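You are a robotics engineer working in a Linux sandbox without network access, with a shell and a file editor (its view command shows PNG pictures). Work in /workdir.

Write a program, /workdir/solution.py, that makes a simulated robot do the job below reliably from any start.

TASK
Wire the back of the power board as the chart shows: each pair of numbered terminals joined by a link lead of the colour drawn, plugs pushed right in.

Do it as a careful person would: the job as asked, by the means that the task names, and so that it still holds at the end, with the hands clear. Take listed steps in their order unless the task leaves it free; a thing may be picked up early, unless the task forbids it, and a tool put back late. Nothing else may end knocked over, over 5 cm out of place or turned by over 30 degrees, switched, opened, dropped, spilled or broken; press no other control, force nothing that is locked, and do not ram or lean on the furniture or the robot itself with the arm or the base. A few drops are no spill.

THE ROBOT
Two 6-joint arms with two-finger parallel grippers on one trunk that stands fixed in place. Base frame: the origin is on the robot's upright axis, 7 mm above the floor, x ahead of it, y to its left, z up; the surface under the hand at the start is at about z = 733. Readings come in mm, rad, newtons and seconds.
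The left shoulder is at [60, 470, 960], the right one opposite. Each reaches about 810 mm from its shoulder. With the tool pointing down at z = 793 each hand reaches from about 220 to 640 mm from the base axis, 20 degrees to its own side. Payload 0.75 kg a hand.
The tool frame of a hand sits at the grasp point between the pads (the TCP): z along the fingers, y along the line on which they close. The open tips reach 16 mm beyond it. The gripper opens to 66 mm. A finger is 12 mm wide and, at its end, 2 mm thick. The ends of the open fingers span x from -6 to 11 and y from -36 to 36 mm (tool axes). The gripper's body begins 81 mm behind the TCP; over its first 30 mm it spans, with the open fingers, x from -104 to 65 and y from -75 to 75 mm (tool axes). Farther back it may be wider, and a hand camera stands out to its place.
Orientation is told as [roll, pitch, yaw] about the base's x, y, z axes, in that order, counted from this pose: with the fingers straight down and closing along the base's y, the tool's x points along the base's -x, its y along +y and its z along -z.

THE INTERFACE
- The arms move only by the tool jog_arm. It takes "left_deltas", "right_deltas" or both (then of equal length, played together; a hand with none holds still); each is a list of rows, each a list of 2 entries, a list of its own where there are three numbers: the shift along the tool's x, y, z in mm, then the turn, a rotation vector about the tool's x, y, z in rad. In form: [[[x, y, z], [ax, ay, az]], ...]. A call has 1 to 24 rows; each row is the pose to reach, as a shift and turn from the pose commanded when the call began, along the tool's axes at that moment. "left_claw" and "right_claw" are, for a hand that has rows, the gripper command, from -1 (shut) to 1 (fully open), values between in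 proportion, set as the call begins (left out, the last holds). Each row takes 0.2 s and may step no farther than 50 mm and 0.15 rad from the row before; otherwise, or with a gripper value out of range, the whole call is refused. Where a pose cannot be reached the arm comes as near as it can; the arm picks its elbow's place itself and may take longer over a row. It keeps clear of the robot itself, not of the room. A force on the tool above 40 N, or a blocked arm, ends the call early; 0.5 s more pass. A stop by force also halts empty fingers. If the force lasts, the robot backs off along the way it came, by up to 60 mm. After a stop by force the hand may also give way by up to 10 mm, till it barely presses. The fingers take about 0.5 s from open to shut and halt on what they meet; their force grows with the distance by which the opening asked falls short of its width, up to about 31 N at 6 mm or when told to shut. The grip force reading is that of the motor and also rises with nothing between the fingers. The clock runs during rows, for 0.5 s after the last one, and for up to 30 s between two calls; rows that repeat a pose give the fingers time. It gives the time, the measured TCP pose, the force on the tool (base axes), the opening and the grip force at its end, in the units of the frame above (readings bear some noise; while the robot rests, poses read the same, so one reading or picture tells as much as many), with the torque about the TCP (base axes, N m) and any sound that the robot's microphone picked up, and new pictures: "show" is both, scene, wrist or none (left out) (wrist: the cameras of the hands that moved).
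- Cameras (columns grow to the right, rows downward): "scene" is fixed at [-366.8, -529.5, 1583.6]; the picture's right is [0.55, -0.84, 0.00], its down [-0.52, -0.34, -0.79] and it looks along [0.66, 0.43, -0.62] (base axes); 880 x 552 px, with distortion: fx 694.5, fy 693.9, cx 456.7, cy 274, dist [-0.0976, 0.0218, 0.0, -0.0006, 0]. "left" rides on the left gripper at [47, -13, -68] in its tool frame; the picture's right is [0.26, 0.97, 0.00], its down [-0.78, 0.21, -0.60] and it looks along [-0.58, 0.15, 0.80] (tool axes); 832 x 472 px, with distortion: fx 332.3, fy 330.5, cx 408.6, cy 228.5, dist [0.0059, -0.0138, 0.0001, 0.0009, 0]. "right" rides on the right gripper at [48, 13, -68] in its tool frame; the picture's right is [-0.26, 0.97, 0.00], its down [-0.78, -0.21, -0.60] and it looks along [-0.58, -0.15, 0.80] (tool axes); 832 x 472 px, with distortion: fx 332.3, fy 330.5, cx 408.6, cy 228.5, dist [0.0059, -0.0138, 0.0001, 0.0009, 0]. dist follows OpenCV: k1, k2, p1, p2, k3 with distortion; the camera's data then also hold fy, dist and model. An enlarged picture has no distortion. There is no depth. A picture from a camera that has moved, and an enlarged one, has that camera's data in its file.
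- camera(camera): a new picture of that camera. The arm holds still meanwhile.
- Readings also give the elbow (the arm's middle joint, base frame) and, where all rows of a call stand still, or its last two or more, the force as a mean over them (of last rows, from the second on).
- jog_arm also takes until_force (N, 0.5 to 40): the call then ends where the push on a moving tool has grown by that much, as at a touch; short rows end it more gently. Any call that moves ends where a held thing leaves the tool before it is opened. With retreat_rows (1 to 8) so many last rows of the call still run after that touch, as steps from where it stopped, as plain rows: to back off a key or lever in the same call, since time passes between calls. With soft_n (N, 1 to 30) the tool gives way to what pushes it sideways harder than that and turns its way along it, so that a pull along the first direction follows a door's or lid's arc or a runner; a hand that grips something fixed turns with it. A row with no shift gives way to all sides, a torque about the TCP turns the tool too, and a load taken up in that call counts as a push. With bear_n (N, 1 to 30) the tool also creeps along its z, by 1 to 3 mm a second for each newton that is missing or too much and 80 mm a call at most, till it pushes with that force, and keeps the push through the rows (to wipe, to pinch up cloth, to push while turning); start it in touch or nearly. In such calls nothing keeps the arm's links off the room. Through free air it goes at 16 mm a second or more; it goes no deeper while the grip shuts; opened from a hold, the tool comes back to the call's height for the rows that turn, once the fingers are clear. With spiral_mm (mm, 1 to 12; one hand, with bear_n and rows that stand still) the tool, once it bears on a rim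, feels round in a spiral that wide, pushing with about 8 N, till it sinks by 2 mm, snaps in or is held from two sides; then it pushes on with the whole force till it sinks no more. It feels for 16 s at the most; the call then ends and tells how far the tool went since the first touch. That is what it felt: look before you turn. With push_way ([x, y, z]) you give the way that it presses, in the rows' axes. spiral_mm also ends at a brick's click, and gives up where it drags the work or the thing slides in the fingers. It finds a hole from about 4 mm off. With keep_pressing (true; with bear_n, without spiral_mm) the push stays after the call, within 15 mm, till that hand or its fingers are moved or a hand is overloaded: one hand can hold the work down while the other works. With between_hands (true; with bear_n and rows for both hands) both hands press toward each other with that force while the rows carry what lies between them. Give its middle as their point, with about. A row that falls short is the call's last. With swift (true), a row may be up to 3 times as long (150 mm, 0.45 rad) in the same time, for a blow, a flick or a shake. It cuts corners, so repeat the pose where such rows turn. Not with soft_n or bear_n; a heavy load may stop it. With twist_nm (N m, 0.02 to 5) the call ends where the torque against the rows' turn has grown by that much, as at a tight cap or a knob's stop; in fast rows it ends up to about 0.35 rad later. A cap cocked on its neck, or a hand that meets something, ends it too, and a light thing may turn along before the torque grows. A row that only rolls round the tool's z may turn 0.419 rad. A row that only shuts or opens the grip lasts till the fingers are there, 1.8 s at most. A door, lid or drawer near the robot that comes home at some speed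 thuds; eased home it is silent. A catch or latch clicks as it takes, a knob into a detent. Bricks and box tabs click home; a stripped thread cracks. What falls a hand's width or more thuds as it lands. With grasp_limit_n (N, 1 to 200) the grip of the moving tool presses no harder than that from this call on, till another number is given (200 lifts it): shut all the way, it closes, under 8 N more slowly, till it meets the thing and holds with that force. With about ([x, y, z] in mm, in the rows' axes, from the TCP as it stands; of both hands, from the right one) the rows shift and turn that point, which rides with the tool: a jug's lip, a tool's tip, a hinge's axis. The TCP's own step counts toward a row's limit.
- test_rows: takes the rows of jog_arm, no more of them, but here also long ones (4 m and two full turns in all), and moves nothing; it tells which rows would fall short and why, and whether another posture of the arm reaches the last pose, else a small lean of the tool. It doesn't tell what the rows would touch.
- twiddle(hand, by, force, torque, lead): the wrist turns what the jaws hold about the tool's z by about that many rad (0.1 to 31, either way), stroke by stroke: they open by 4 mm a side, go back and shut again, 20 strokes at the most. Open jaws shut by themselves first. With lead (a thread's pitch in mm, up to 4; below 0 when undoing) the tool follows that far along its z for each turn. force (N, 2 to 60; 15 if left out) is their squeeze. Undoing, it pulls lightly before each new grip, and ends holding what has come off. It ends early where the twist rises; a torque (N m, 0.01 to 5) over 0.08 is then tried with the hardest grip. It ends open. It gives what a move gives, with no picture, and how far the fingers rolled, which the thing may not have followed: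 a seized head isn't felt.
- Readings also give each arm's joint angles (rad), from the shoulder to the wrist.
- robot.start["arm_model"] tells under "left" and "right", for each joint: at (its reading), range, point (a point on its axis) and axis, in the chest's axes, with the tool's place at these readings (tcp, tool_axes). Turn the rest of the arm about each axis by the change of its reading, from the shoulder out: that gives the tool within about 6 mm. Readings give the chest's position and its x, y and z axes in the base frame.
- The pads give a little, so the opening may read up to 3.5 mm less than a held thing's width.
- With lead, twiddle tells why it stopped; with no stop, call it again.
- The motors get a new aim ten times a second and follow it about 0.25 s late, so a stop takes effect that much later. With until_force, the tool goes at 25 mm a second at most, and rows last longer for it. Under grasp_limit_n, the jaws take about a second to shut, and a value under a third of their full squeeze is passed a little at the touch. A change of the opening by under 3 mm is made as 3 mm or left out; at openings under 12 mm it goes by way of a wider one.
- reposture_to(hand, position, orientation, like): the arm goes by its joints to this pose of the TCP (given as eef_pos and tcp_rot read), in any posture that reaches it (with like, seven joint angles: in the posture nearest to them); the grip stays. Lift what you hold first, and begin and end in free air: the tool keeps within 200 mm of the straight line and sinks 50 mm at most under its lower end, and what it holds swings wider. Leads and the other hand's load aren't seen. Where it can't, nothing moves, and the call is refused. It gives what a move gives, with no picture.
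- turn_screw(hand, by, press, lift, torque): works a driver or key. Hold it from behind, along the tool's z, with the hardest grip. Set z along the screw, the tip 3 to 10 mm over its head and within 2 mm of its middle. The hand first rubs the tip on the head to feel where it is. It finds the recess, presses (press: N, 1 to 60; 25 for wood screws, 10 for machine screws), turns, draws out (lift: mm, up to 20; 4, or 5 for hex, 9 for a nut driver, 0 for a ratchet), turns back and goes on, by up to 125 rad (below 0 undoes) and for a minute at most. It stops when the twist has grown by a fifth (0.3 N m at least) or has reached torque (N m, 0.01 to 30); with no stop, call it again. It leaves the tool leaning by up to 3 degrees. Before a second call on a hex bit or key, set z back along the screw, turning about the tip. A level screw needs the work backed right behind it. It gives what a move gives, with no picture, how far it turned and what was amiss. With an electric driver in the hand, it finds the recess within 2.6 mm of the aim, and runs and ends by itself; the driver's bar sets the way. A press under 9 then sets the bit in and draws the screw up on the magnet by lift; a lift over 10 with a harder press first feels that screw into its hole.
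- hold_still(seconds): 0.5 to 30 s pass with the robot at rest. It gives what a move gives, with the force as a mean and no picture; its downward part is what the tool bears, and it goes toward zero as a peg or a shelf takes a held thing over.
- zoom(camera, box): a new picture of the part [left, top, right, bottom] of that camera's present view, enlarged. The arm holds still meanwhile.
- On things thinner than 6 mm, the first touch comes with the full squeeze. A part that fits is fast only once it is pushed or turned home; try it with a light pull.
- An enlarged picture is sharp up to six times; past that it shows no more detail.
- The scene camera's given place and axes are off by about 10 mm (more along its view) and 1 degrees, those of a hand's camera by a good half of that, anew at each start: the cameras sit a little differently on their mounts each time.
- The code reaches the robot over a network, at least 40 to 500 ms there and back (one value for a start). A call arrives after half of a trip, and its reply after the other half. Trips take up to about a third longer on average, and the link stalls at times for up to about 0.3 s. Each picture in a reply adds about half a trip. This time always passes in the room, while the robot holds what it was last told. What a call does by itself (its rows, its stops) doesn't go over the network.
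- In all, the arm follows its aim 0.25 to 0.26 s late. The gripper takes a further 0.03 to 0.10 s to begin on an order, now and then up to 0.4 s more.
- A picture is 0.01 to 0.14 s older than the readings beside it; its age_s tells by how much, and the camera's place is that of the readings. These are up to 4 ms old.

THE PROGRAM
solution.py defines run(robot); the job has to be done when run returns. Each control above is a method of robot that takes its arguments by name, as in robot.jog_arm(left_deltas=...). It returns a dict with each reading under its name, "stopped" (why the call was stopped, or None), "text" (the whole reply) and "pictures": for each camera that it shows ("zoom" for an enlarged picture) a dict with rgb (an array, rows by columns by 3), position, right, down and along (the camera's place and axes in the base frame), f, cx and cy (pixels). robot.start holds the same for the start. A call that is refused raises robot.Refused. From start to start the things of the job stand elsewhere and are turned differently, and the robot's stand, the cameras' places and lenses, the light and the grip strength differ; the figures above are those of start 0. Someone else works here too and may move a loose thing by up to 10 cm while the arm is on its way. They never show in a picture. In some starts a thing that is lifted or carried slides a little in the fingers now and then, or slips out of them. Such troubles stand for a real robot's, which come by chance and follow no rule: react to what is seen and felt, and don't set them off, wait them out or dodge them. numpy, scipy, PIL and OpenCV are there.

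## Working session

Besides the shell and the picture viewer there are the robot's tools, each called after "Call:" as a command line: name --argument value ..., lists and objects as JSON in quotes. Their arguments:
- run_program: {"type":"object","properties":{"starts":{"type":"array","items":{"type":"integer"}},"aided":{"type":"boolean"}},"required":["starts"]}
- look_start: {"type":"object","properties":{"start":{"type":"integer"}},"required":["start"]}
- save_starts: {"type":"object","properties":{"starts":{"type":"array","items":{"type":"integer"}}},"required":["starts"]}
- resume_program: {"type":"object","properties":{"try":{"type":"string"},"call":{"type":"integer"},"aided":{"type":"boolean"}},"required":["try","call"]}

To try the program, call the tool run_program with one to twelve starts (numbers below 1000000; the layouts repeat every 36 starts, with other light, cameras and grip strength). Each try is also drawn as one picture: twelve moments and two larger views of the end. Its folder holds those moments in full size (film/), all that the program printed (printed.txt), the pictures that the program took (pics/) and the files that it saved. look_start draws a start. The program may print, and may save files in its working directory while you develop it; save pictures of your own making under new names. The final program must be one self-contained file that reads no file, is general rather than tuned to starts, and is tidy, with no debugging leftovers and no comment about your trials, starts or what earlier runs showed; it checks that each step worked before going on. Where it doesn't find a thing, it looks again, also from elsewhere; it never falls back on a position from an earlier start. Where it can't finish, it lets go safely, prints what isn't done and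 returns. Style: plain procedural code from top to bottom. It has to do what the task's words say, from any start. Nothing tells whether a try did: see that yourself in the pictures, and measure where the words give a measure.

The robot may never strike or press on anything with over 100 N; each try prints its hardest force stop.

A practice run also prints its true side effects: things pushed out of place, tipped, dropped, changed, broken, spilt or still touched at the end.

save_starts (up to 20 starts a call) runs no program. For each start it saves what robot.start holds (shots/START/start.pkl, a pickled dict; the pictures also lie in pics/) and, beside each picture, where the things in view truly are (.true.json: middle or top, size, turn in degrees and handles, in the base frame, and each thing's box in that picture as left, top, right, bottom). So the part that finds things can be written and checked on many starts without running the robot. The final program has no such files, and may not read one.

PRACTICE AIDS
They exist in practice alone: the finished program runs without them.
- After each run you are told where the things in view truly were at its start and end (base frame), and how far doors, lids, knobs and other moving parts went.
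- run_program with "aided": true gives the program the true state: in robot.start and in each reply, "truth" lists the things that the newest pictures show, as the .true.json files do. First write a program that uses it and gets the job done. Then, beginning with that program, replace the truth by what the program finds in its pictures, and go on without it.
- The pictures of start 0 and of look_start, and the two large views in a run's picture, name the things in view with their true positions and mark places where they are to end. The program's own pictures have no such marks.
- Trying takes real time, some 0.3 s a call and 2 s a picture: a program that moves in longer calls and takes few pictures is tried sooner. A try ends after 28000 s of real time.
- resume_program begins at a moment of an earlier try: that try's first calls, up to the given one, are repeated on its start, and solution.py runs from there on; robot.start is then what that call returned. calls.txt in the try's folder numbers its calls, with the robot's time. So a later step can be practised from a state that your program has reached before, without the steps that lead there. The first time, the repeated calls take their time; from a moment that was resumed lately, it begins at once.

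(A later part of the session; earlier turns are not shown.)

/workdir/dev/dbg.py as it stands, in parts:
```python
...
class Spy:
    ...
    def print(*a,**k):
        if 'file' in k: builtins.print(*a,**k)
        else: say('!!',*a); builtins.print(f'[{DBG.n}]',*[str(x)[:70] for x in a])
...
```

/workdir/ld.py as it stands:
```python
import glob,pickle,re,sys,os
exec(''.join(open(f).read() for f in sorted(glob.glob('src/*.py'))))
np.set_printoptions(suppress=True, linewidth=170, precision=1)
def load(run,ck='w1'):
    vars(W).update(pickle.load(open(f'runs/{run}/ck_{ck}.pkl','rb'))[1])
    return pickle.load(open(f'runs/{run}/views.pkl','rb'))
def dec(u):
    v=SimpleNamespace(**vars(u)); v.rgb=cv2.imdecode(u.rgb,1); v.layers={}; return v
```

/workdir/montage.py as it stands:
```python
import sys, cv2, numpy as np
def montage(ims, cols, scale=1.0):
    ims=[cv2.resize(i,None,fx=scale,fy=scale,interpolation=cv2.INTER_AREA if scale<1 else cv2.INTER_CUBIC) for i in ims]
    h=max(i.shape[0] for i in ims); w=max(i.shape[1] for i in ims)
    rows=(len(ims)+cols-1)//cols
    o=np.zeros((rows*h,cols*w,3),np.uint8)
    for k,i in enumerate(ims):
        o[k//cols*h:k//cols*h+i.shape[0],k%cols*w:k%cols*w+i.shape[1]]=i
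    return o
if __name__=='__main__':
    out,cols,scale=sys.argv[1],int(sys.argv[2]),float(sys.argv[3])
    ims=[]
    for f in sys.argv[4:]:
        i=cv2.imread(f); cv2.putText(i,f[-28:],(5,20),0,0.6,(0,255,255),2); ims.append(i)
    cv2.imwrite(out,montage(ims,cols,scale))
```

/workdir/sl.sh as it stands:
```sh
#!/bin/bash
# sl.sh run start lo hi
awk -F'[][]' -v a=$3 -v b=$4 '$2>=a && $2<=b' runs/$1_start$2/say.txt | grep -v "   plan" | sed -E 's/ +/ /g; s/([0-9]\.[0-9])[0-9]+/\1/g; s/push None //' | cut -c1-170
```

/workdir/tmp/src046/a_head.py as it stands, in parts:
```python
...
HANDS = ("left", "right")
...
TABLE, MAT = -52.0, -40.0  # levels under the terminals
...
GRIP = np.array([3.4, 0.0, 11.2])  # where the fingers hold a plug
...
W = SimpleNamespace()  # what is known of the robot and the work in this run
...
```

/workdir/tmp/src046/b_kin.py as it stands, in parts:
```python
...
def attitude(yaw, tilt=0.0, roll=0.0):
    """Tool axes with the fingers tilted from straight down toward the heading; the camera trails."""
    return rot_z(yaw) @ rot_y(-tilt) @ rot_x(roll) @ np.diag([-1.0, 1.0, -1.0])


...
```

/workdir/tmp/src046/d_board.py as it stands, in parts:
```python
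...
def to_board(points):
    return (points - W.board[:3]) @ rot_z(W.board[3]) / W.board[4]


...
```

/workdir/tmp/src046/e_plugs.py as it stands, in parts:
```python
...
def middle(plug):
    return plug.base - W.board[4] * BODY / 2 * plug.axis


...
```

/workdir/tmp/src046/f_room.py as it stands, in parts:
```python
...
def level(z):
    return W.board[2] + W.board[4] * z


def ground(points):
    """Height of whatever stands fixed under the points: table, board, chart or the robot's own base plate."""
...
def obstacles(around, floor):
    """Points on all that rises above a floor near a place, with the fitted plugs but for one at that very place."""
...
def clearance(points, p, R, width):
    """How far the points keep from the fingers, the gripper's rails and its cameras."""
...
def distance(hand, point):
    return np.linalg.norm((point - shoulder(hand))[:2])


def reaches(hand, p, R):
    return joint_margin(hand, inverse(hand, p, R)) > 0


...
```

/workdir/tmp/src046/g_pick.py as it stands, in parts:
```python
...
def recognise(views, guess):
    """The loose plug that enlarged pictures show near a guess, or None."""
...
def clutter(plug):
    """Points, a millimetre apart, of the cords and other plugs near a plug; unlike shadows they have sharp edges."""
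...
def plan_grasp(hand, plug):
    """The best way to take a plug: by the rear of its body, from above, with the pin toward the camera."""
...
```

Call:
run_program --starts '[37,54,58,60,61,62,63,64,65,66,67,68]' --aided false

```text
start 37: the program ran to its end; ended at 1732 s after 1258 calls; force stops 0; side effects: none; picture: runs/046_start37/film.png
truly, at the start (base frame, mm): yellow link lead middle [718.0, 501.0, 732.0]; yellow link plug middle [652.0, 546.0, 735.0], turned 67.0 degrees; yellow link plug middle [639.0, 516.0, 735.0], turned 67.0 degrees; green link lead middle [478.0, 468.0, 744.0]; green link plug middle [363.0, 466.0, 747.0], turned 99.0 degrees; green link plug middle [367.0, 435.0, 747.0], turned 95.0 degrees; red link lead middle [461.0, 403.0, 744.0]; red link plug middle [390.0, 425.0, 747.0], turned 95.0 degrees; red link plug middle [396.0, 355.0, 747.0], turned 110.0 degrees; black link lead middle [490.0, 338.0, 744.0]; black link plug middle [379.0, 329.0, 747.0], turned 100.0 degrees; black link plug middle [400.0, 241.0, 747.0], turned 121.0 degrees; yellow link lead middle [594.0, -442.0, 732.0]; yellow link plug middle [505.0, -420.0, 735.0], turned 94.0 degrees; yellow link plug middle [531.0, -487.0, 735.0], turned 93.0 degrees; black link lead middle [562.0, -141.0, 744.0]
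truly, at the end (base frame, mm): yellow link lead middle [548.0, 111.0, 810.0]; yellow link plug middle [552.0, 67.0, 792.0], turned -6.0 degrees; yellow link plug middle [557.0, 123.0, 792.0], turned 72.0 degrees; green link lead middle [537.0, 114.0, 839.0]; green link plug middle [490.0, 223.0, 792.0], turned 33.0 degrees; green link plug middle [570.0, -26.0, 792.0], turned -116.0 degrees; red link lead middle [564.0, 200.0, 809.0]; red link plug middle [539.0, 177.0, 792.0], turned -65.0 degrees; red link plug middle [545.0, 230.0, 792.0], turned 88.0 degrees; black link lead middle [590.0, 28.0, 823.0]; black link plug middle [521.0, 64.0, 792.0], turned 76.0 degrees; black link plug middle [522.0, 6.0, 792.0], turned -166.0 degrees; yellow link lead middle [541.0, 78.0, 816.0]; yellow link plug middle [530.0, 120.0, 792.0], turned 38.0 degrees; yellow link plug middle [565.0, 11.0, 792.0], turned -130.0 degrees; black link lead middle [504.0, 84.0, 806.0]
[454] sweep [0.22 0.97]
[466] sweep [1.  0.1]
[1237] All seven links are plugged in.

start 54: the program ran to its end; ended at 2026 s after 1260 calls; force stops 0; side effects: none; picture: runs/046_start54/film.png
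truly, at the start (base frame, mm): yellow link lead middle [697.0, 502.0, 734.0]; yellow link plug middle [627.0, 467.0, 736.0], turned 128.0 degrees; yellow link plug middle [646.0, 442.0, 736.0], turned 128.0 degrees; green link lead middle [474.0, 284.0, 745.0]; green link plug middle [359.0, 299.0, 748.0], turned 90.0 degrees; green link plug middle [360.0, 269.0, 748.0], turned 90.0 degrees; red link lead middle [465.0, 255.0, 747.0]; red link plug middle [392.0, 251.0, 748.0], turned 103.0 degrees; red link plug middle [416.0, 198.0, 748.0], turned 133.0 degrees; black link lead middle [452.0, 175.0, 745.0]; black link plug middle [378.0, 178.0, 748.0], turned 78.0 degrees; black link plug middle [342.0, 89.0, 748.0], turned 140.0 degrees; yellow link lead middle [616.0, -622.0, 734.0]; yellow link plug middle [544.0, -623.0, 736.0], turned 51.0 degrees; black link lead middle [475.0, -274.0, 745.0]; black link plug middle [349.0, -233.0, 748.0], turned 120.0 degrees
truly, at the end (base frame, mm): yellow link lead middle [501.0, -102.0, 860.0]; yellow link plug middle [499.0, -153.0, 791.0], turned -161.0 degrees; yellow link plug middle [478.0, -47.0, 791.0], turned -47.0 degrees; green link lead middle [474.0, -63.0, 807.0]; green link plug middle [452.0, 55.0, 791.0], turned 144.0 degrees; green link plug middle [500.0, -188.0, 790.0], turned 169.0 degrees; red link lead middle [522.0, 24.0, 809.0]; red link plug middle [493.0, 6.0, 791.0], turned -57.0 degrees; red link plug middle [504.0, 55.0, 791.0], turned 94.0 degrees; black link lead middle [454.0, -41.0, 814.0]; black link plug middle [478.0, 55.0, 791.0], turned 32.0 degrees; black link plug middle [458.0, -188.0, 791.0], turned 43.0 degrees; yellow link lead middle [496.0, -84.0, 808.0]; yellow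 link plug middle [494.0, -99.0, 791.0], turned 112.0 degrees; yellow link plug middle [504.0, -47.0, 791.0], turned -171.0 degrees; black link lead middle [448.0, -143.0, 792.0]
[280] sweep [ 0.04 -1.  ]
[821] sweep [-0.01 -1.  ]
[1078] sweep [0.89 0.45]
[1170] sweep [0.05 1.  ]
[1182] sweep [-0.06 -1.  ]
[1239] All seven links are plugged in.

start 58: the program ran to its end; ended at 1908 s after 1473 calls; force stops 0; side effects: none; picture: runs/046_start58/film.png
truly, at the start (base frame, mm): yellow link lead middle [577.0, 480.0, 740.0]; yellow link plug middle [502.0, 453.0, 743.0], turned 121.0 degrees; yellow link plug middle [519.0, 426.0, 743.0], turned 121.0 degrees; green link lead middle [388.0, 345.0, 752.0]; green link plug middle [273.0, 354.0, 755.0], turned 93.0 degrees; green link plug middle [274.0, 323.0, 755.0], turned 93.0 degrees; red link lead middle [347.0, 274.0, 752.0]; red link plug middle [276.0, 286.0, 755.0], turned 93.0 degrees; red link plug middle [278.0, 255.0, 755.0], turned 93.0 degrees; black link lead middle [389.0, 233.0, 752.0]; black link plug middle [290.0, 197.0, 755.0], turned 89.0 degrees; black link plug middle [281.0, 186.0, 755.0], turned 97.0 degrees; yellow link lead middle [561.0, -528.0, 740.0]; yellow link plug middle [492.0, -583.0, 743.0], turned 139.0 degrees; yellow link plug middle [534.0, -591.0, 743.0], turned 128.0 degrees; black link lead middle [454.0, -265.0, 752.0]
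truly, at the end (base frame, mm): yellow link lead middle [441.0, -59.0, 866.0]; yellow link plug middle [441.0, -110.0, 799.0], turned 175.0 degrees; yellow link plug middle [413.0, 0.0, 799.0], turned -20.0 degrees; green link lead middle [395.0, -16.0, 816.0]; green link plug middle [442.0, -146.0, 799.0], turned 67.0 degrees; green link plug middle [381.0, 104.0, 799.0], turned 54.0 degrees; red link lead middle [463.0, 73.0, 847.0]; red link plug middle [435.0, 107.0, 799.0], turned 59.0 degrees; red link plug middle [426.0, 55.0, 799.0], turned 72.0 degrees; black link lead middle [389.0, 0.0, 825.0]; black link plug middle [400.0, -149.0, 799.0], turned 10.0 degrees; black link plug middle [408.0, 105.0, 799.0], turned 52.0 degrees; yellow link lead middle [443.0, -12.0, 816.0]; yellow link plug middle [432.0, -54.0, 799.0], turned 112.0 degrees; yellow link plug middle [441.0, 1.0, 799.0], turned -96.0 degrees; black link lead middle [399.0, -101.0, 816.0]
[587] sweep [-0.94  0.33]
[599] sweep [ 0.92 -0.39]
[611] sweep [-0.95  0.32]
[689] sweep [-0.13  0.99]
[700] sweep [-0.15  0.99]
[712] sweep [ 0.23 -0.97]
[758] sweep [-0.11  0.99]
[771] sweep [-0.08  1.  ]
[784] sweep [ 0.12 -0.99]
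[856] Socket 5: a plug's tail could not be taken
[867] revisit 5
[910] sweep [-0.7   0.71]
[922] sweep [-0.7   0.71]
[934] sweep [ 0.74 -0.68]
[1452] All seven links are plugged in.

start 60: the program ran to its end; ended at 1916 s after 1239 calls; force stops 0; side effects: none; picture: runs/046_start60/film.png
truly, at the start (base frame, mm): yellow link lead middle [710.0, 561.0, 739.0]; yellow link plug middle [663.0, 593.0, 742.0], turned 108.0 degrees; yellow link plug middle [623.0, 580.0, 742.0], turned 66.0 degrees; green link lead middle [466.0, 388.0, 750.0]; green link plug middle [374.0, 429.0, 753.0], turned 109.0 degrees; green link plug middle [348.0, 407.0, 753.0], turned 86.0 degrees; red link lead middle [432.0, 357.0, 752.0]; red link plug middle [381.0, 376.0, 754.0], turned 109.0 degrees; red link plug middle [348.0, 338.0, 753.0], turned 91.0 degrees; black link lead middle [489.0, 317.0, 752.0]; black link plug middle [377.0, 353.0, 753.0], turned 84.0 degrees; black link plug middle [377.0, 251.0, 753.0], turned 115.0 degrees; yellow link lead middle [486.0, -453.0, 739.0]; yellow link plug middle [407.0, -469.0, 742.0], turned 121.0 degrees; yellow link plug middle [423.0, -496.0, 742.0], turned 121.0 degrees; black link lead middle [448.0, -175.0, 750.0]
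truly, at the end (base frame, mm): yellow link lead middle [496.0, 52.0, 868.0]; yellow link plug middle [483.0, 21.0, 798.0], turned -105.0 degrees; yellow link plug middle [495.0, 75.0, 798.0], turned 63.0 degrees; green link lead middle [448.0, 65.0, 811.0]; green link plug middle [487.0, -72.0, 798.0], turned 55.0 degrees; green link plug middle [441.0, 182.0, 798.0], turned 61.0 degrees; red link lead middle [520.0, 146.0, 838.0]; red link plug middle [484.0, 130.0, 798.0], turned -136.0 degrees; red link plug middle [496.0, 182.0, 798.0], turned 85.0 degrees; black link lead middle [438.0, 76.0, 813.0]; black link plug middle [469.0, 182.0, 798.0], turned -87.0 degrees; black link plug middle [444.0, -72.0, 798.0], turned -107.0 degrees; yellow link lead middle [486.0, 27.0, 849.0]; yellow link plug middle [488.0, -35.0, 798.0], turned 107.0 degrees; yellow link plug middle [467.0, 76.0, 798.0], turned -122.0 degrees; black link lead middle [448.0, -8.0, 810.0]
[1038] sweep [-0.23  0.97]
[1050] sweep [-0.42  0.91]
[1061] sweep [ 0.42 -0.91]
[1218] All seven links are plugged in.

start 61: the program ran to its end; ended at 3283 s after 2095 calls; force stops 0; side effects: none; picture: runs/046_start61/film.png
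truly, at the start (base frame, mm): yellow link lead middle [624.0, 431.0, 734.0]; yellow link plug middle [545.0, 418.0, 737.0], turned 117.0 degrees; yellow link plug middle [559.0, 389.0, 737.0], turned 117.0 degrees; green link lead middle [470.0, 223.0, 746.0]; green link plug middle [370.0, 257.0, 748.0], turned 88.0 degrees; green link plug middle [349.0, 235.0, 748.0], turned 86.0 degrees; red link lead middle [467.0, 171.0, 746.0]; red link plug middle [401.0, 196.0, 748.0], turned 85.0 degrees; red link plug middle [394.0, 155.0, 748.0], turned 91.0 degrees; black link lead middle [447.0, 129.0, 747.0]; black link plug middle [327.0, 147.0, 748.0], turned 68.0 degrees; black link plug middle [358.0, 52.0, 748.0], turned 103.0 degrees; yellow link lead middle [600.0, -624.0, 734.0]; yellow link plug middle [522.0, -612.0, 737.0], turned 117.0 degrees; yellow link plug middle [534.0, -682.0, 737.0], turned 116.0 degrees; black link lead middle [439.0, -325.0, 746.0]
truly, at the end (base frame, mm): yellow link lead middle [474.0, -157.0, 811.0]; yellow link plug middle [463.0, -88.0, 792.0], turned -12.0 degrees; yellow link plug middle [482.0, -196.0, 792.0], turned 20.0 degrees; green link lead middle [443.0, -108.0, 815.0]; green link plug middle [439.0, 16.0, 792.0], turned 179.0 degrees; green link plug middle [481.0, -232.0, 792.0], turned -174.0 degrees; red link lead middle [512.0, -20.0, 848.0]; red link plug middle [492.0, 15.0, 792.0], turned 69.0 degrees; red link plug middle [479.0, -35.0, 792.0], turned 57.0 degrees; black link lead middle [441.0, -98.0, 806.0]; black link plug middle [440.0, -231.0, 792.0], turned -12.0 degrees; black link plug middle [465.0, 15.0, 792.0], turned 165.0 degrees; yellow link lead middle [467.0, -76.0, 803.0]; yellow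 link plug middle [399.0, -101.0, 750.0], turned 135.0 degrees; yellow link plug middle [477.0, -141.0, 792.0], turned 125.0 degrees; black link lead middle [431.0, -168.0, 798.0]
[332] Socket 8: a yellow plug lies where it cannot be taken
[361] Socket 8: a yellow plug lies where it cannot be taken
[411] Socket 8: a plug was not where it had been seen
[446] Socket 8: a plug was not where it had been seen
[481] Socket 8: a plug was not where it had been seen
[526] Socket 8: a plug was not where it had been seen
[583] Socket 8: a plug was not where it had been seen
[642] Socket 8: a plug was not where it had been seen
[698] Socket 8: a yellow plug lies where it cannot be taken
[737] Socket 8: a plug was not where it had been seen
[823] sweep [-0.21 -0.98]
[1195] sweep [0.62 0.78]
[1207] sweep [-0.23 -0.97]
[1615] Socket 8: a yellow plug lies where it cannot be taken
[1648] Socket 8: a yellow plug lies where it cannot be taken
[1698] Socket 8: a plug was not where it had been seen
[1729] Socket 8: a plug was not where it had been seen
[1785] Socket 8: a yellow plug lies where it cannot be taken
[1821] Socket 8: a plug was not where it had been seen
[1890] Socket 8: a yellow plug lies where it cannot be taken
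[1952] Socket 8: a plug was not where it had been seen
[1999] Socket 8: a plug was not where it had been seen
[2061] Socket 8: a plug was not where it had been seen
[2072] Not done: 8 to 9 (yellow)

start 62: the program ran to its end; ended at 1907 s after 1370 calls; force stops 0; side effects: none; picture: runs/046_start62/film.png
truly, at the start (base frame, mm): yellow link lead middle [602.0, 524.0, 752.0]; yellow link plug middle [519.0, 528.0, 754.0], turned 102.0 degrees; yellow link plug middle [532.0, 499.0, 754.0], turned 81.0 degrees; green link lead middle [533.0, 389.0, 763.0]; green link plug middle [404.0, 415.0, 766.0], turned 96.0 degrees; green link plug middle [446.0, 379.0, 766.0], turned 53.0 degrees; red link lead middle [493.0, 299.0, 763.0]; red link plug middle [466.0, 324.0, 766.0], turned 87.0 degrees; red link plug middle [399.0, 316.0, 766.0], turned 78.0 degrees; black link lead middle [521.0, 238.0, 763.0]; black link plug middle [413.0, 280.0, 766.0], turned 83.0 degrees; black link plug middle [400.0, 214.0, 766.0], turned 85.0 degrees; yellow link lead middle [670.0, -574.0, 752.0]; yellow link plug middle [640.0, -497.0, 754.0], turned 37.0 degrees; yellow link plug middle [609.0, -525.0, 754.0], turned 32.0 degrees; black link lead middle [458.0, -220.0, 764.0]
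truly, at the end (base frame, mm): yellow link lead middle [569.0, 5.0, 871.0]; yellow link plug middle [543.0, 41.0, 811.0], turned 89.0 degrees; yellow link plug middle [526.0, -12.0, 811.0], turned 83.0 degrees; green link lead middle [511.0, 36.0, 853.0]; green link plug middle [498.0, 152.0, 811.0], turned 60.0 degrees; green link plug middle [523.0, -106.0, 811.0], turned -37.0 degrees; red link lead middle [572.0, 119.0, 867.0]; red link plug middle [553.0, 147.0, 811.0], turned 81.0 degrees; red link plug middle [536.0, 97.0, 811.0], turned 84.0 degrees; black link lead middle [495.0, 51.0, 832.0]; black link plug middle [525.0, 150.0, 811.0], turned -2.0 degrees; black link plug middle [480.0, -102.0, 811.0], turned 146.0 degrees; yellow link lead middle [539.0, -14.0, 861.0]; yellow link plug middle [515.0, 44.0, 811.0], turned -124.0 degrees; black link lead middle [482.0, -32.0, 816.0]; black link plug middle [495.0, -9.0, 811.0], turned 146.0 degrees
[502] Socket 7: a plug sits awkwardly in the fingers
[1180] sweep [-0.09  1.  ]
[1195] sweep [-0.32  0.95]
[1349] All seven links are plugged in.

start 63: the program ran to its end; ended at 1738 s after 1264 calls; force stops 0; side effects: none; picture: runs/046_start63/film.png
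truly, at the start (base frame, mm): yellow link lead middle [521.0, 395.0, 748.0]; yellow link plug middle [524.0, 490.0, 751.0], turned 17.0 degrees; yellow link plug middle [431.0, 413.0, 751.0], turned 41.0 degrees; green link lead middle [485.0, 243.0, 759.0]; green link plug middle [424.0, 287.0, 762.0], turned 112.0 degrees; green link plug middle [364.0, 292.0, 762.0], turned 59.0 degrees; red link lead middle [415.0, 237.0, 761.0]; red link plug middle [344.0, 213.0, 762.0], turned 123.0 degrees; red link plug middle [366.0, 196.0, 762.0], turned 104.0 degrees; black link lead middle [475.0, 122.0, 761.0]; black link plug middle [364.0, 162.0, 762.0], turned 78.0 degrees; black link plug middle [385.0, 103.0, 762.0], turned 120.0 degrees; yellow link lead middle [472.0, -583.0, 748.0]; yellow link plug middle [380.0, -582.0, 751.0], turned 100.0 degrees; yellow link plug middle [430.0, -622.0, 751.0], turned 68.0 degrees; black link lead middle [438.0, -322.0, 759.0]
truly, at the end (base frame, mm): yellow link lead middle [483.0, -102.0, 824.0]; yellow link plug middle [468.0, -63.0, 805.0], turned 29.0 degrees; yellow link plug middle [482.0, -171.0, 805.0], turned 142.0 degrees; green link lead middle [457.0, -82.0, 838.0]; green link plug middle [480.0, -207.0, 805.0], turned 66.0 degrees; green link plug middle [449.0, 41.0, 805.0], turned 151.0 degrees; red link lead middle [524.0, 0.0, 853.0]; red link plug middle [501.0, 38.0, 805.0], turned 91.0 degrees; red link plug middle [487.0, -11.0, 805.0], turned 59.0 degrees; black link lead middle [445.0, -67.0, 822.0]; black link plug middle [439.0, -204.0, 805.0], turned -44.0 degrees; black link plug middle [475.0, 39.0, 805.0], turned 167.0 degrees; yellow link lead middle [508.0, -93.0, 871.0]; yellow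 link plug middle [480.0, -116.0, 805.0], turned 115.0 degrees; yellow link plug middle [495.0, -65.0, 805.0], turned -94.0 degrees; black link lead middle [431.0, -161.0, 807.0]
[1166] sweep [0.1  0.99]
[1177] sweep [0.17 0.99]
[1188] sweep [-0.17 -0.99]
[1243] All seven links are plugged in.

start 64: the program ran to its end; ended at 1793 s after 1236 calls; force stops 1, the hardest at 43 N; side effects: none; picture: runs/046_start64/film.png
truly, at the start (base frame, mm): yellow link lead middle [456.0, 474.0, 741.0]; yellow link plug middle [394.0, 520.0, 744.0], turned 68.0 degrees; yellow link plug middle [370.0, 467.0, 744.0], turned 88.0 degrees; green link lead middle [439.0, 286.0, 752.0]; green link plug middle [329.0, 325.0, 755.0], turned 94.0 degrees; green link plug middle [334.0, 286.0, 755.0], turned 100.0 degrees; red link lead middle [369.0, 250.0, 753.0]; red link plug middle [311.0, 247.0, 755.0], turned 128.0 degrees; red link plug middle [303.0, 215.0, 755.0], turned 127.0 degrees; black link lead middle [444.0, 165.0, 752.0]; black link plug middle [345.0, 208.0, 755.0], turned 60.0 degrees; black link plug middle [335.0, 159.0, 755.0], turned 47.0 degrees; yellow link lead middle [699.0, -558.0, 742.0]; yellow link plug middle [620.0, -549.0, 744.0], turned 66.0 degrees; yellow link plug middle [652.0, -549.0, 745.0], turned 140.0 degrees; black link lead middle [493.0, -246.0, 752.0]
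truly, at the end (base frame, mm): yellow link lead middle [491.0, -76.0, 821.0]; yellow link plug middle [437.0, -23.0, 798.0], turned 55.0 degrees; yellow link plug middle [472.0, -128.0, 798.0], turned 140.0 degrees; green link lead middle [435.0, -36.0, 821.0]; green link plug middle [476.0, -163.0, 798.0], turned -24.0 degrees; green link plug middle [398.0, 75.0, 798.0], turned 151.0 degrees; red link lead middle [455.0, 53.0, 864.0]; red link plug middle [445.0, 31.0, 798.0], turned -108.0 degrees; red link plug middle [450.0, 82.0, 798.0], turned 60.0 degrees; black link lead middle [415.0, -21.0, 826.0]; black link plug middle [424.0, 79.0, 798.0], turned 38.0 degrees; black link plug middle [435.0, -169.0, 798.0], turned 119.0 degrees; yellow link lead middle [473.0, -49.0, 824.0]; yellow link plug middle [459.0, -74.0, 799.0], turned 100.0 degrees; yellow link plug middle [464.0, -20.0, 798.0], turned -17.0 degrees; black link lead middle [417.0, -123.0, 808.0]
[983] sweep [-0.06  1.  ]
[1215] All seven links are plugged in.

start 65: the program ran to its end; ended at 1823 s after 1264 calls; force stops 0; side effects: none; picture: runs/046_start65/film.png
truly, at the start (base frame, mm): yellow link lead middle [595.0, 432.0, 734.0]; yellow link plug middle [567.0, 507.0, 736.0], turned 57.0 degrees; yellow link plug middle [511.0, 457.0, 736.0], turned 44.0 degrees; green link lead middle [386.0, 223.0, 746.0]; green link plug middle [325.0, 293.0, 748.0], turned 86.0 degrees; green link plug middle [277.0, 285.0, 748.0], turned 66.0 degrees; red link lead middle [361.0, 199.0, 745.0]; red link plug middle [291.0, 212.0, 748.0], turned 92.0 degrees; red link plug middle [292.0, 182.0, 748.0], turned 92.0 degrees; black link lead middle [394.0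, 108.0, 745.0]; black link plug middle [308.0, 158.0, 748.0], turned 65.0 degrees; black link plug middle [271.0, 119.0, 748.0], turned 40.0 degrees; yellow link lead middle [634.0, -641.0, 736.0]; yellow link plug middle [549.0, -651.0, 737.0], turned 96.0 degrees; yellow link plug middle [573.0, -627.0, 736.0], turned 71.0 degrees; black link lead middle [400.0, -324.0, 746.0]
truly, at the end (base frame, mm): yellow link lead middle [451.0, -123.0, 856.0]; yellow link plug middle [443.0, -174.0, 791.0], turned -155.0 degrees; yellow link plug middle [420.0, -67.0, 791.0], turned -29.0 degrees; green link lead middle [405.0, -79.0, 808.0]; green link plug middle [444.0, -209.0, 791.0], turned -6.0 degrees; green link plug middle [390.0, 34.0, 791.0], turned 169.0 degrees; red link lead middle [467.0, 0.0, 843.0]; red link plug middle [443.0, 36.0, 791.0], turned 68.0 degrees; red link plug middle [433.0, -14.0, 791.0], turned 56.0 degrees; black link lead middle [385.0, -139.0, 796.0]; black link plug middle [402.0, -175.0, 791.0], turned -9.0 degrees; black link plug middle [406.0, -120.0, 791.0], turned 112.0 degrees; yellow link lead middle [441.0, -93.0, 810.0]; yellow link plug middle [446.0, -66.0, 791.0], turned -52.0 degrees; yellow link plug middle [436.0, -119.0, 791.0], turned 141.0 degrees; black link lead middle [417.0, -78.0, 819.0]
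[357] sweep [ 0.63 -0.77]
[747] Socket 10: the right hand lost its plug
[1241] All seven links are plugged in.

start 66: the program ran to its end; ended at 1745 s after 1290 calls; force stops 0; side effects: none; picture: runs/046_start66/film.png
truly, at the start (base frame, mm): yellow link lead middle [582.0, 576.0, 744.0]; yellow link plug middle [509.0, 548.0, 746.0], turned 122.0 degrees; yellow link plug middle [526.0, 521.0, 746.0], turned 122.0 degrees; green link lead middle [536.0, 334.0, 754.0]; green link plug middle [445.0, 342.0, 758.0], turned 126.0 degrees; green link plug middle [421.0, 319.0, 758.0], turned 80.0 degrees; red link lead middle [484.0, 261.0, 755.0]; red link plug middle [429.0, 299.0, 758.0], turned 69.0 degrees; red link plug middle [420.0, 279.0, 758.0], turned 90.0 degrees; black link lead middle [494.0, 180.0, 755.0]; black link plug middle [389.0, 227.0, 758.0], turned 30.0 degrees; black link plug middle [405.0, 160.0, 758.0], turned 67.0 degrees; yellow link lead middle [533.0, -508.0, 744.0]; yellow link plug middle [437.0, -497.0, 746.0], turned 90.0 degrees; yellow link plug middle [488.0, -562.0, 746.0], turned 103.0 degrees; black link lead middle [462.0, -251.0, 755.0]
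truly, at the end (base frame, mm): yellow link lead middle [519.0, -69.0, 870.0]; yellow link plug middle [510.0, -121.0, 801.0], turned -156.0 degrees; yellow link plug middle [502.0, -12.0, 801.0], turned -46.0 degrees; green link lead middle [477.0, -16.0, 823.0]; green link plug middle [487.0, 92.0, 801.0], turned 42.0 degrees; green link plug middle [505.0, -157.0, 801.0], turned -116.0 degrees; red link lead middle [532.0, 62.0, 865.0]; red link plug middle [523.0, 38.0, 801.0], turned -122.0 degrees; red link plug middle [540.0, 86.0, 801.0], turned 64.0 degrees; black link lead middle [479.0, -2.0, 816.0]; black link plug middle [513.0, 89.0, 801.0], turned 21.0 degrees; black link plug middle [465.0, -152.0, 801.0], turned 119.0 degrees; yellow link lead middle [525.0, -57.0, 852.0]; yellow link plug middle [510.0, -67.0, 801.0], turned 123.0 degrees; yellow link plug middle [528.0, -16.0, 801.0], turned -79.0 degrees; black link lead middle [459.0, -111.0, 800.0]
[674] sweep [ 0.53 -0.85]
[1214] sweep [ 0.09 -1.  ]
[1269] All seven links are plugged in.

start 67: the program ran to its end; ended at 1996 s after 1475 calls; force stops 0; side effects: none; picture: runs/046_start67/film.png
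truly, at the start (base frame, mm): yellow link lead middle [698.0, 355.0, 746.0]; yellow link plug middle [651.0, 421.0, 749.0], turned 52.0 degrees; yellow link plug middle [631.0, 396.0, 749.0], turned 52.0 degrees; green link lead middle [516.0, 247.0, 758.0]; green link plug middle [412.0, 264.0, 761.0], turned 117.0 degrees; green link plug middle [410.0, 226.0, 761.0], turned 90.0 degrees; red link lead middle [450.0, 167.0, 758.0]; red link plug middle [409.0, 208.0, 761.0], turned 74.0 degrees; red link plug middle [370.0, 177.0, 761.0], turned 99.0 degrees; black link lead middle [509.0, 86.0, 758.0]; black link plug middle [407.0, 141.0, 761.0], turned 39.0 degrees; black link plug middle [406.0, 63.0, 761.0], turned 112.0 degrees; yellow link lead middle [638.0, -610.0, 746.0]; yellow link plug middle [566.0, -638.0, 749.0], turned 117.0 degrees; yellow link plug middle [581.0, -666.0, 749.0], turned 117.0 degrees; black link lead middle [515.0, -334.0, 758.0]
truly, at the end (base frame, mm): yellow link lead middle [546.0, -157.0, 855.0]; yellow link plug middle [506.0, -99.0, 805.0], turned 14.0 degrees; yellow link plug middle [526.0, -210.0, 805.0], turned 62.0 degrees; green link lead middle [480.0, -111.0, 835.0]; green link plug middle [480.0, 7.0, 805.0], turned 152.0 degrees; green link plug middle [526.0, -246.0, 805.0], turned 144.0 degrees; red link lead middle [529.0, -32.0, 834.0]; red link plug middle [522.0, -45.0, 806.0], turned -120.0 degrees; red link plug middle [534.0, 6.0, 805.0], turned 58.0 degrees; black link lead middle [479.0, -90.0, 831.0]; black link plug middle [507.0, 6.0, 805.0], turned 6.0 degrees; black link plug middle [483.0, -246.0, 805.0], turned 57.0 degrees; yellow link lead middle [554.0, -132.0, 853.0]; yellow link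 plug middle [521.0, -154.0, 805.0], turned 109.0 degrees; yellow link plug middle [533.0, -99.0, 805.0], turned -79.0 degrees; black link lead middle [473.0, -192.0, 812.0]
[1019] sweep [-0.37  0.93]
[1115] sweep [-0.86  0.52]
[1127] sweep [-0.86  0.51]
[1138] sweep [ 0.82 -0.57]
[1200] Socket 2: a plug's tail could not be taken
[1212] revisit 2
[1260] sweep [0.6 0.8]
[1272] sweep [0.62 0.78]
[1284] sweep [-0.81 -0.59]
[1452] All seven links are plugged in.

start 68: the program ran to its end; ended at 1793 s after 1328 calls; force stops 1, the hardest at 43 N; side effects: none; picture: runs/046_start68/film.png
truly, at the start (base frame, mm): yellow link lead middle [557.0, 411.0, 736.0]; yellow link plug middle [516.0, 473.0, 739.0], turned 61.0 degrees; yellow link plug middle [478.0, 447.0, 739.0], turned 54.0 degrees; green link lead middle [545.0, 219.0, 748.0]; green link plug middle [465.0, 282.0, 751.0], turned 82.0 degrees; green link plug middle [422.0, 257.0, 751.0], turned 67.0 degrees; red link lead middle [470.0, 210.0, 748.0]; red link plug middle [401.0, 233.0, 751.0], turned 85.0 degrees; red link plug middle [398.0, 201.0, 751.0], turned 85.0 degrees; black link lead middle [533.0, 105.0, 747.0]; black link plug middle [440.0, 173.0, 751.0], turned 59.0 degrees; black link plug middle [409.0, 114.0, 751.0], turned 70.0 degrees; yellow link lead middle [493.0, -592.0, 736.0]; yellow link plug middle [413.0, -613.0, 739.0], turned 109.0 degrees; yellow link plug middle [446.0, -658.0, 739.0], turned 138.0 degrees; black link lead middle [452.0, -349.0, 747.0]
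truly, at the end (base frame, mm): yellow link lead middle [521.0, -125.0, 823.0]; yellow link plug middle [498.0, -78.0, 796.0], turned 39.0 degrees; yellow link plug middle [509.0, -193.0, 796.0], turned 150.0 degrees; green link lead middle [477.0, -97.0, 818.0]; green link plug middle [506.0, -230.0, 796.0], turned 41.0 degrees; green link plug middle [481.0, 32.0, 796.0], turned 164.0 degrees; red link lead middle [526.0, 3.0, 863.0]; red link plug middle [519.0, -24.0, 796.0], turned -122.0 degrees; red link plug middle [536.0, 27.0, 796.0], turned 47.0 degrees; black link lead middle [474.0, -73.0, 830.0]; black link plug middle [508.0, 30.0, 796.0], turned 76.0 degrees; black link plug middle [462.0, -227.0, 796.0], turned 112.0 degrees; yellow link lead middle [543.0, -104.0, 817.0]; yellow link plug middle [509.0, -135.0, 796.0], turned 104.0 degrees; yellow link plug middle [526.0, -80.0, 796.0], turned -94.0 degrees; black link lead middle [468.0, -163.0, 802.0]
[1067] sweep [ 0.41 -0.91]
[1082] sweep [ 0.31 -0.95]
[1094] Socket 2: a plug sits awkwardly in the fingers
[1307] All seven links are plugged in.
```

```bash
cd /workdir; ./sl.sh 046 61 300 415 | grep -v "^\[[0-9]*\] at" | tail -60; cat dm.py
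```

```text
[312] SEATED 9 True []
[312] === FIT yellow 8 right
[316] confirm yellow [-70.2 -4.5 -34.4] [-0.2 -0.9 -0.2] s71 t78 moved [-0.6 0.7 0.2] 
[316] survey right yellow [-125. -31. -35.] [([-70, -5], 0.7)]
[320] confirm yellow [-70.2 -4.7 -34.1 ] [-0.2 -0.9 -0.2 ] s67 t79 moved [-0.9 -0.2 0.5] 
[320] survey right yellow [-120. -80. -35.] [([-70, -5], 0.6)]
[324] confirm yellow [-71.5 -3.6 -32.5] [-0.2 -0.9 -0.2] s92 t76 moved [-1.5 2.8 2.0] 
[324] survey right yellow [-120. 80. -35.] [([-72, -4], 0.9)]
[328] confirm NONE yellow [ 68. 18. -35.] 0.7
[329] confirm NONE yellow [ 73. 82. -35.] 0.6
[330] confirm NONE yellow [ 71. 60. -35.] 0.6
[331] confirm NONE yellow [ 54. 120. -35.] 0.5
[332] confirm NONE yellow [ 66. 112. -35.] 0.4
[332] survey right yellow [ -0. -80. -35.] []
[332] chosen [-70. -5. -34.] right
[332] !! Socket 8: a yellow plug lies where it cannot be taken
[335] back [0. 0. 0.] 0.2 0.2
[339] === FIT yellow 8 right
[343] confirm yellow [-70.7 -4.4 -31.9] [-0.2 -0.9 -0.3 ] s55 t73 moved [-0.6 1.8 2.6] 
[343] survey right yellow [-67. 8. -35.] [([-71, -4], 0.5)]
[347] confirm yellow [-71.2 -3.8 -33.5] [-0.2 -0.9 -0.2] s91 t77 moved [-1.1 2.7 1.0] 
[347] survey right yellow [-120. 80. -35.] [([-71, -4], 0.9)]
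[351] confirm yellow [-71.6 -4.4 -58.5] [-0.2 -0.9 -0.1] s46 t80 moved [ -1.3 1.0 -22.5] 
[351] survey right yellow [ 0. 80. -35.] [([-72, -4], 0.4)]
[355] confirm yellow [-70.3 -4.9 -34.6] [-0.2 -0.9 -0.1] s66 t79 moved [-0.8 -0.2 0.0] 
[355] survey right yellow [-120. -80. -35.] [([-70, -5], 0.6)]
[355] chosen [-72. -4. -59.] right
[361] inspect yellow [-68.9 -4.2 -35.8] [-0.2 -0.9 -0.2 ] s75 t79 moved [ 2.6 0.1 21.4] 
[361] !! Socket 8: a yellow plug lies where it cannot be taken
[364] back [ 0. -0. 0.] 0.7 0.7
[375] === FIT yellow 8 right
[379] confirm yellow [-70.1 -4.5 -34.1] [-0.2 -0.9 -0.2 ] s62 t79 moved [-0.2 1.2 0.5] 
[380] confirm NONE yellow [-18. 67. -35.] 0.7
[381] confirm NONE yellow [-14. 70. -35.] 0.7
[382] confirm NONE yellow [-13. 70. -35.] 0.6
[383] confirm NONE yellow [-31. 60. -35.] 0.6
[384] confirm NONE yellow [ 56. 96. -35.] 0.6
[385] confirm NONE yellow [106. 48. -35.] 0.6
[385] survey right yellow [-68. 8. -35.] [([-70, -5], 0.6)]
[389] confirm yellow [-71.5 -3.6 -32.8] [-0.2 -0.9 -0.2] s93 t77 moved [-1.8 2.5 1.7] 
[390] confirm NONE yellow [-11. 60. -35.] 0.7
[391] confirm NONE yellow [-29. 53. -35.] 0.7
[392] confirm NONE yellow [-29. 53. -35.] 0.7
[393] confirm NONE yellow [ -5. 61. -35.] 0.6
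[394] confirm NONE yellow [ -4. 61. -35.] 0.6
[395] confirm NONE yellow [ 7. 64. -35.] 0.6
[395] survey right yellow [-120. 80. -35.] [([-72, -4], 0.9)]
[399] confirm yellow [-71.8 -4.6 -60.5] [-0.2 -0.9 -0.1] s41 t79 moved [ -1.1 0.7 -24.4] 
[400] confirm NONE yellow [-31. 65. -35.] 0.6
[401] confirm yellow [ 55.8 -4.0 -18.8] [ 0.1 -0.9 -0.2] s23 t73 moved [-12.4 -59.0 14.9] 
[402] confirm NONE yellow [-30. 66. -35.] 0.5
[403] confirm NONE yellow [ 62. -32. -35.] 0.6
[404] confirm NONE yellow [ 54. 83. -35.] 0.6
[405] confirm NONE yellow [ 66. 5. -35.] 0.5
[405] survey right yellow [ 0. 80. -35.] [([-72, -5], 0.4), ([56, -4], 0.2)]
[405] chosen [ 56. -4. -19.] right
[411] inspect NONE yellow [ 54. 8. -15.] 0.2
[411] confirm NONE yellow [ 54. 8. -15.] 0.2
[411] !! Socket 8: a plug was not where it had been seen
[414] back [ 0. -0. 0.] 0.4 0.4
import sys,glob,cv2,os,re
from montage import montage
# dm.py run cols scale [regex] [lo-hi]
fs=[f for d in sorted(glob.glob(f'runs/{sys.argv[1]}'+('' if '_' in sys.argv[1] else '*'))) for f in sorted(glob.glob(d+'/d*.jpg'))]
if len(sys.argv)>4: fs=[f for f in fs if re.search(sys.argv[4],os.path.basename(f))]
if len(sys.argv)>5: lo,hi=map(int,sys.argv[5].split('-')); fs=[f for f in fs if lo<=int(os.path.basename(f)[1:5])<=hi]
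cv2.imwrite('tmp/m.png',montage([cv2.resize(cv2.imread(f),(832,474)) for f in fs],int(sys.argv[2]),float(sys.argv[3]))); print(len(fs))
```

```bash
cd /workdir; python3 dm.py 046_start61 3 0.5 'survey|confirm\.|inspect' 310-325; ./sl.sh 046 61 225 300 | grep -v "^\[[0-9]*\] at" | tail -30
```

```text
6
[226] PRESS left gap -0.8 lean 0.5 w 5.6 d 664 F 1.3 was 0.1
[228] FLUSH 4 True
[229] back [-19. 23. -18.] 0.5 0.5
[235] SEATED 4 True []
[238] ck w1
[238] === FIT yellow 9 right
[244] confirm yellow [ 78.3 -610.3 -47.6] [-0.9 -0.4 -0.0] s81 t88 moved [-0.3 -0.8 -0.8] 
[245] confirm yellow [ 64.7 -535.9 -48.6] [-0.8 -0.4 -0.0] s76 t88 moved [-0.5 -0.7 -1.8] 
[245] survey right yellow [ 83. -568. -47.] [([78, -610], 0.8), ([65, -536], 0.7)]
[245] chosen [ 78. -610. -48.] right
[251] inspect yellow [ 78.4 -609.5 -45.9] [-0.8 -0.4 -0.1 ] s74 t84 moved [0.0 0.7 1.6] 
[258] picked True w 8.0
[265] held angle 91 y -0.1 out 17.4 tip [34.0 -0.1 12.7] s99 w 8.0 world y-225 t91 
[265] swivel to 13 ()
[275] held angle 24 y 0.1 out 20.9 tip [14.0 -0.1 43.8] s71 w 8.0 world y-57 t18 
[280] held angle 23 y 0.2 out 20.8 tip [14.0 -0.1 43.6] s70 w 8.0 world y-53 t1 
[280] ring 9 [0.1 0.3 0. ]
[291] LANDED [ 1. 0.7 -9.0]
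```

View /workdir/tmp/m.png

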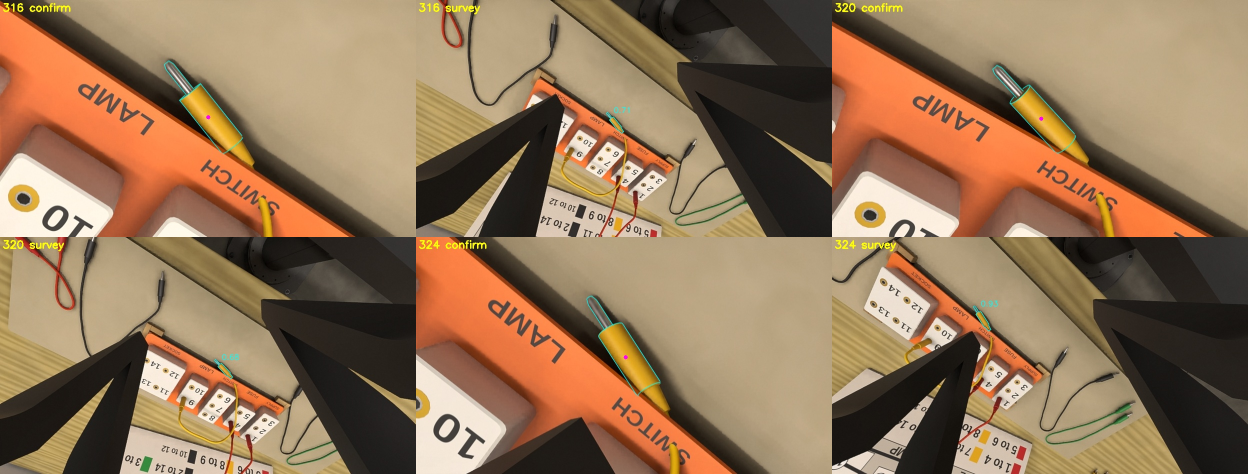

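```bash
cd /workdir; cat > t63.py <<'EOF'
exec(open('ld.py').read())
import time
np.set_printoptions(precision=2)
run=sys.argv[1]; E=[e for e in load(run,sys.argv[3]) if e[1]=='inspect' and e[4]['n']==int(sys.argv[2])]
vs=[dec(e[2]) for e in E]; e=E[1]; plug=recognise(vs,SimpleNamespace(base=e[4]['base'],axis=e[4]['axis'],colour=e[4]['colour'],view=vs[1]))
print(to_board(plug.base),plug.axis,W.board); W.stagings=0
for hand in HANDS:
    yaw, dip = np.arctan2(-plug.axis[1], -plug.axis[0]), np.arcsin(-plug.axis[2])
    floor = max(min(middle(plug)[2], level(MAT + 2)) - 1, middle(plug)[2] - 7, ground(middle(plug)) + 1)
    t=time.time(); g=plan_grasp(hand,plug)
    fixed, loose = obstacles(middle(plug), floor), clutter(plug); print(hand,distance(hand,plug.base),len(loose),vars(g),time.time()-t)
    out=[]
    for flip,skew,roll,tilt,along in itertools.product((0,1),(0,-.3,.3,-.6,.6),(0,-.17,.17,-.35,.35,-.5,.5),(0,-.15,.16,-.3,.3,.45,.6),(-17,-9,-4,4,8)):
        R=attitude(yaw+np.pi*flip+skew,tilt,roll); p=plug.base+along*plug.axis-R@GRIP
        if not reaches(hand,p,R): continue
        w=(14 if along<0 else 8)+18*abs(R[:,1]@plug.axis); x,y,_=((loose-p)@R).T
        out.append((round(clearance(fixed,p,R,w),1),flip,skew,roll,tilt,along,round(w),int(np.sum((x > -5) & (x < 11) & (np.abs(y) < w/2+3)))))
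    for a in (-17,-9,-4,4,8): print(sorted([tuple(map(float,o)) for o in out if o[5]==a])[::-1][:3])
EOF
OMP_NUM_THREADS=1 python3 t63.py 046_start61 361 w2; cat src/b_kin.py | sed -n 1,45p
```

```text
[-68.9   -4.25 -35.87] [-0.25 -0.95 -0.2 ] [ 468.   -112.88  782.42   -0.03    0.95]
left 679.3342666002659 1195 {'cost': 20.0} 0.14779949188232422
[(-5.6, 1.0, -0.6, 0.5, -0.3, -17.0, 23.0, 256.0), (-6.4, 1.0, -0.3, 0.5, 0.0, -17.0, 17.0, 183.0), (-6.5, 1.0, -0.6, 0.5, 0.0, -17.0, 21.0, 225.0)]
[(-4.8, 1.0, -0.6, 0.5, -0.15, -9.0, 22.0, 215.0), (-5.1, 1.0, -0.6, 0.5, 0.0, -9.0, 21.0, 207.0), (-5.3, 1.0, -0.3, 0.5, 0.16, -9.0, 16.0, 167.0)]
[(-4.3, 1.0, -0.3, 0.5, 0.16, -4.0, 16.0, 146.0), (-4.3, 1.0, -0.6, 0.5, 0.0, -4.0, 21.0, 148.0), (-4.6, 0.0, -0.6, -0.5, 0.16, -4.0, 22.0, 165.0)]
[(-1.4, 1.0, 0.0, 0.5, 0.3, 4.0, 12.0, 61.0), (-1.7, 1.0, -0.3, 0.5, 0.16, 4.0, 10.0, 33.0), (-1.7, 1.0, -0.6, 0.5, 0.0, 4.0, 15.0, 59.0)]
[(-0.5, 1.0, -0.3, 0.5, 0.16, 8.0, 10.0, 12.0), (-0.6, 1.0, 0.0, 0.5, 0.3, 8.0, 12.0, 44.0), (-1.0, 1.0, 0.3, 0.5, 0.45, 8.0, 18.0, 61.0)]
right 494.4050808502563 1195 {'cost': 20.0} 0.5743896961212158
[(-5.4, 0.0, -0.6, -0.5, 0.6, -17.0, 25.0, 313.0), (-5.5, 1.0, 0.0, 0.5, -0.15, -17.0, 14.0, 145.0), (-5.6, 1.0, -0.6, 0.5, -0.3, -17.0, 23.0, 256.0)]
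[(-3.3, 0.0, -0.6, -0.5, 0.6, -9.0, 25.0, 281.0), (-3.7, 1.0, 0.0, 0.5, -0.3, -9.0, 15.0, 161.0), (-4.2, 1.0, 0.0, 0.5, -0.15, -9.0, 14.0, 147.0)]
[(-2.2, 0.0, -0.6, -0.5, 0.6, -4.0, 25.0, 209.0), (-2.5, 1.0, 0.0, 0.5, -0.3, -4.0, 15.0, 151.0), (-2.8, 1.0, 0.0, 0.5, -0.15, -4.0, 14.0, 141.0)]
[(1.2, 1.0, 0.0, 0.5, -0.15, 4.0, 8.0, 21.0), (1.1, 1.0, 0.0, 0.5, -0.3, 4.0, 9.0, 25.0), (0.7, 0.0, 0.0, -0.5, 0.16, 4.0, 8.0, 23.0)]
[(2.4, 1.0, 0.0, 0.5, -0.3, 8.0, 9.0, 16.0), (2.1, 1.0, 0.0, 0.5, -0.15, 8.0, 8.0, 8.0), (1.8, 0.0, 0.0, -0.5, 0.45, 8.0, 10.0, 24.0)]
# ---------------------------------------------------------------- geometry

def unit(v):
    return v / np.linalg.norm(v, axis=-1, keepdims=True)


def rot_x(a):
    c, s = np.cos(a), np.sin(a)
    return np.array([[1, 0, 0], [0, c, -s], [0, s, c]])


def rot_y(a):
    c, s = np.cos(a), np.sin(a)
    return np.array([[c, 0, s], [0, 1, 0], [-s, 0, c]])


def rot_z(a):
    c, s = np.cos(a), np.sin(a)
    return np.array([[c, -s, 0], [s, c, 0], [0, 0, 1]])


def from_rotvec(v):
    return cv2.Rodrigues(np.asarray(v, float))[0]


def to_rotvec(R):
    return Rotation.from_matrix(R).as_rotvec()


def heading(yaw):
    return np.array([np.cos(yaw), np.sin(yaw), 0.0])


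def attitude(yaw, tilt=0.0, roll=0.0):
    """Tool axes with the fingers tilted from straight down toward the heading; the camera trails."""
    return rot_z(yaw) @ rot_y(-tilt) @ rot_x(roll) @ np.diag([-1.0, 1.0, -1.0])


def shoulder(hand):
    return np.array([60.0, 470.0 * SIDE[hand], 960.0]) + W.stand[hand]


def links(hand, q):
    """Joint axes, a point on each, and the tool's place and axes."""
    s, base = SIDE[hand], shoulder(hand)
```

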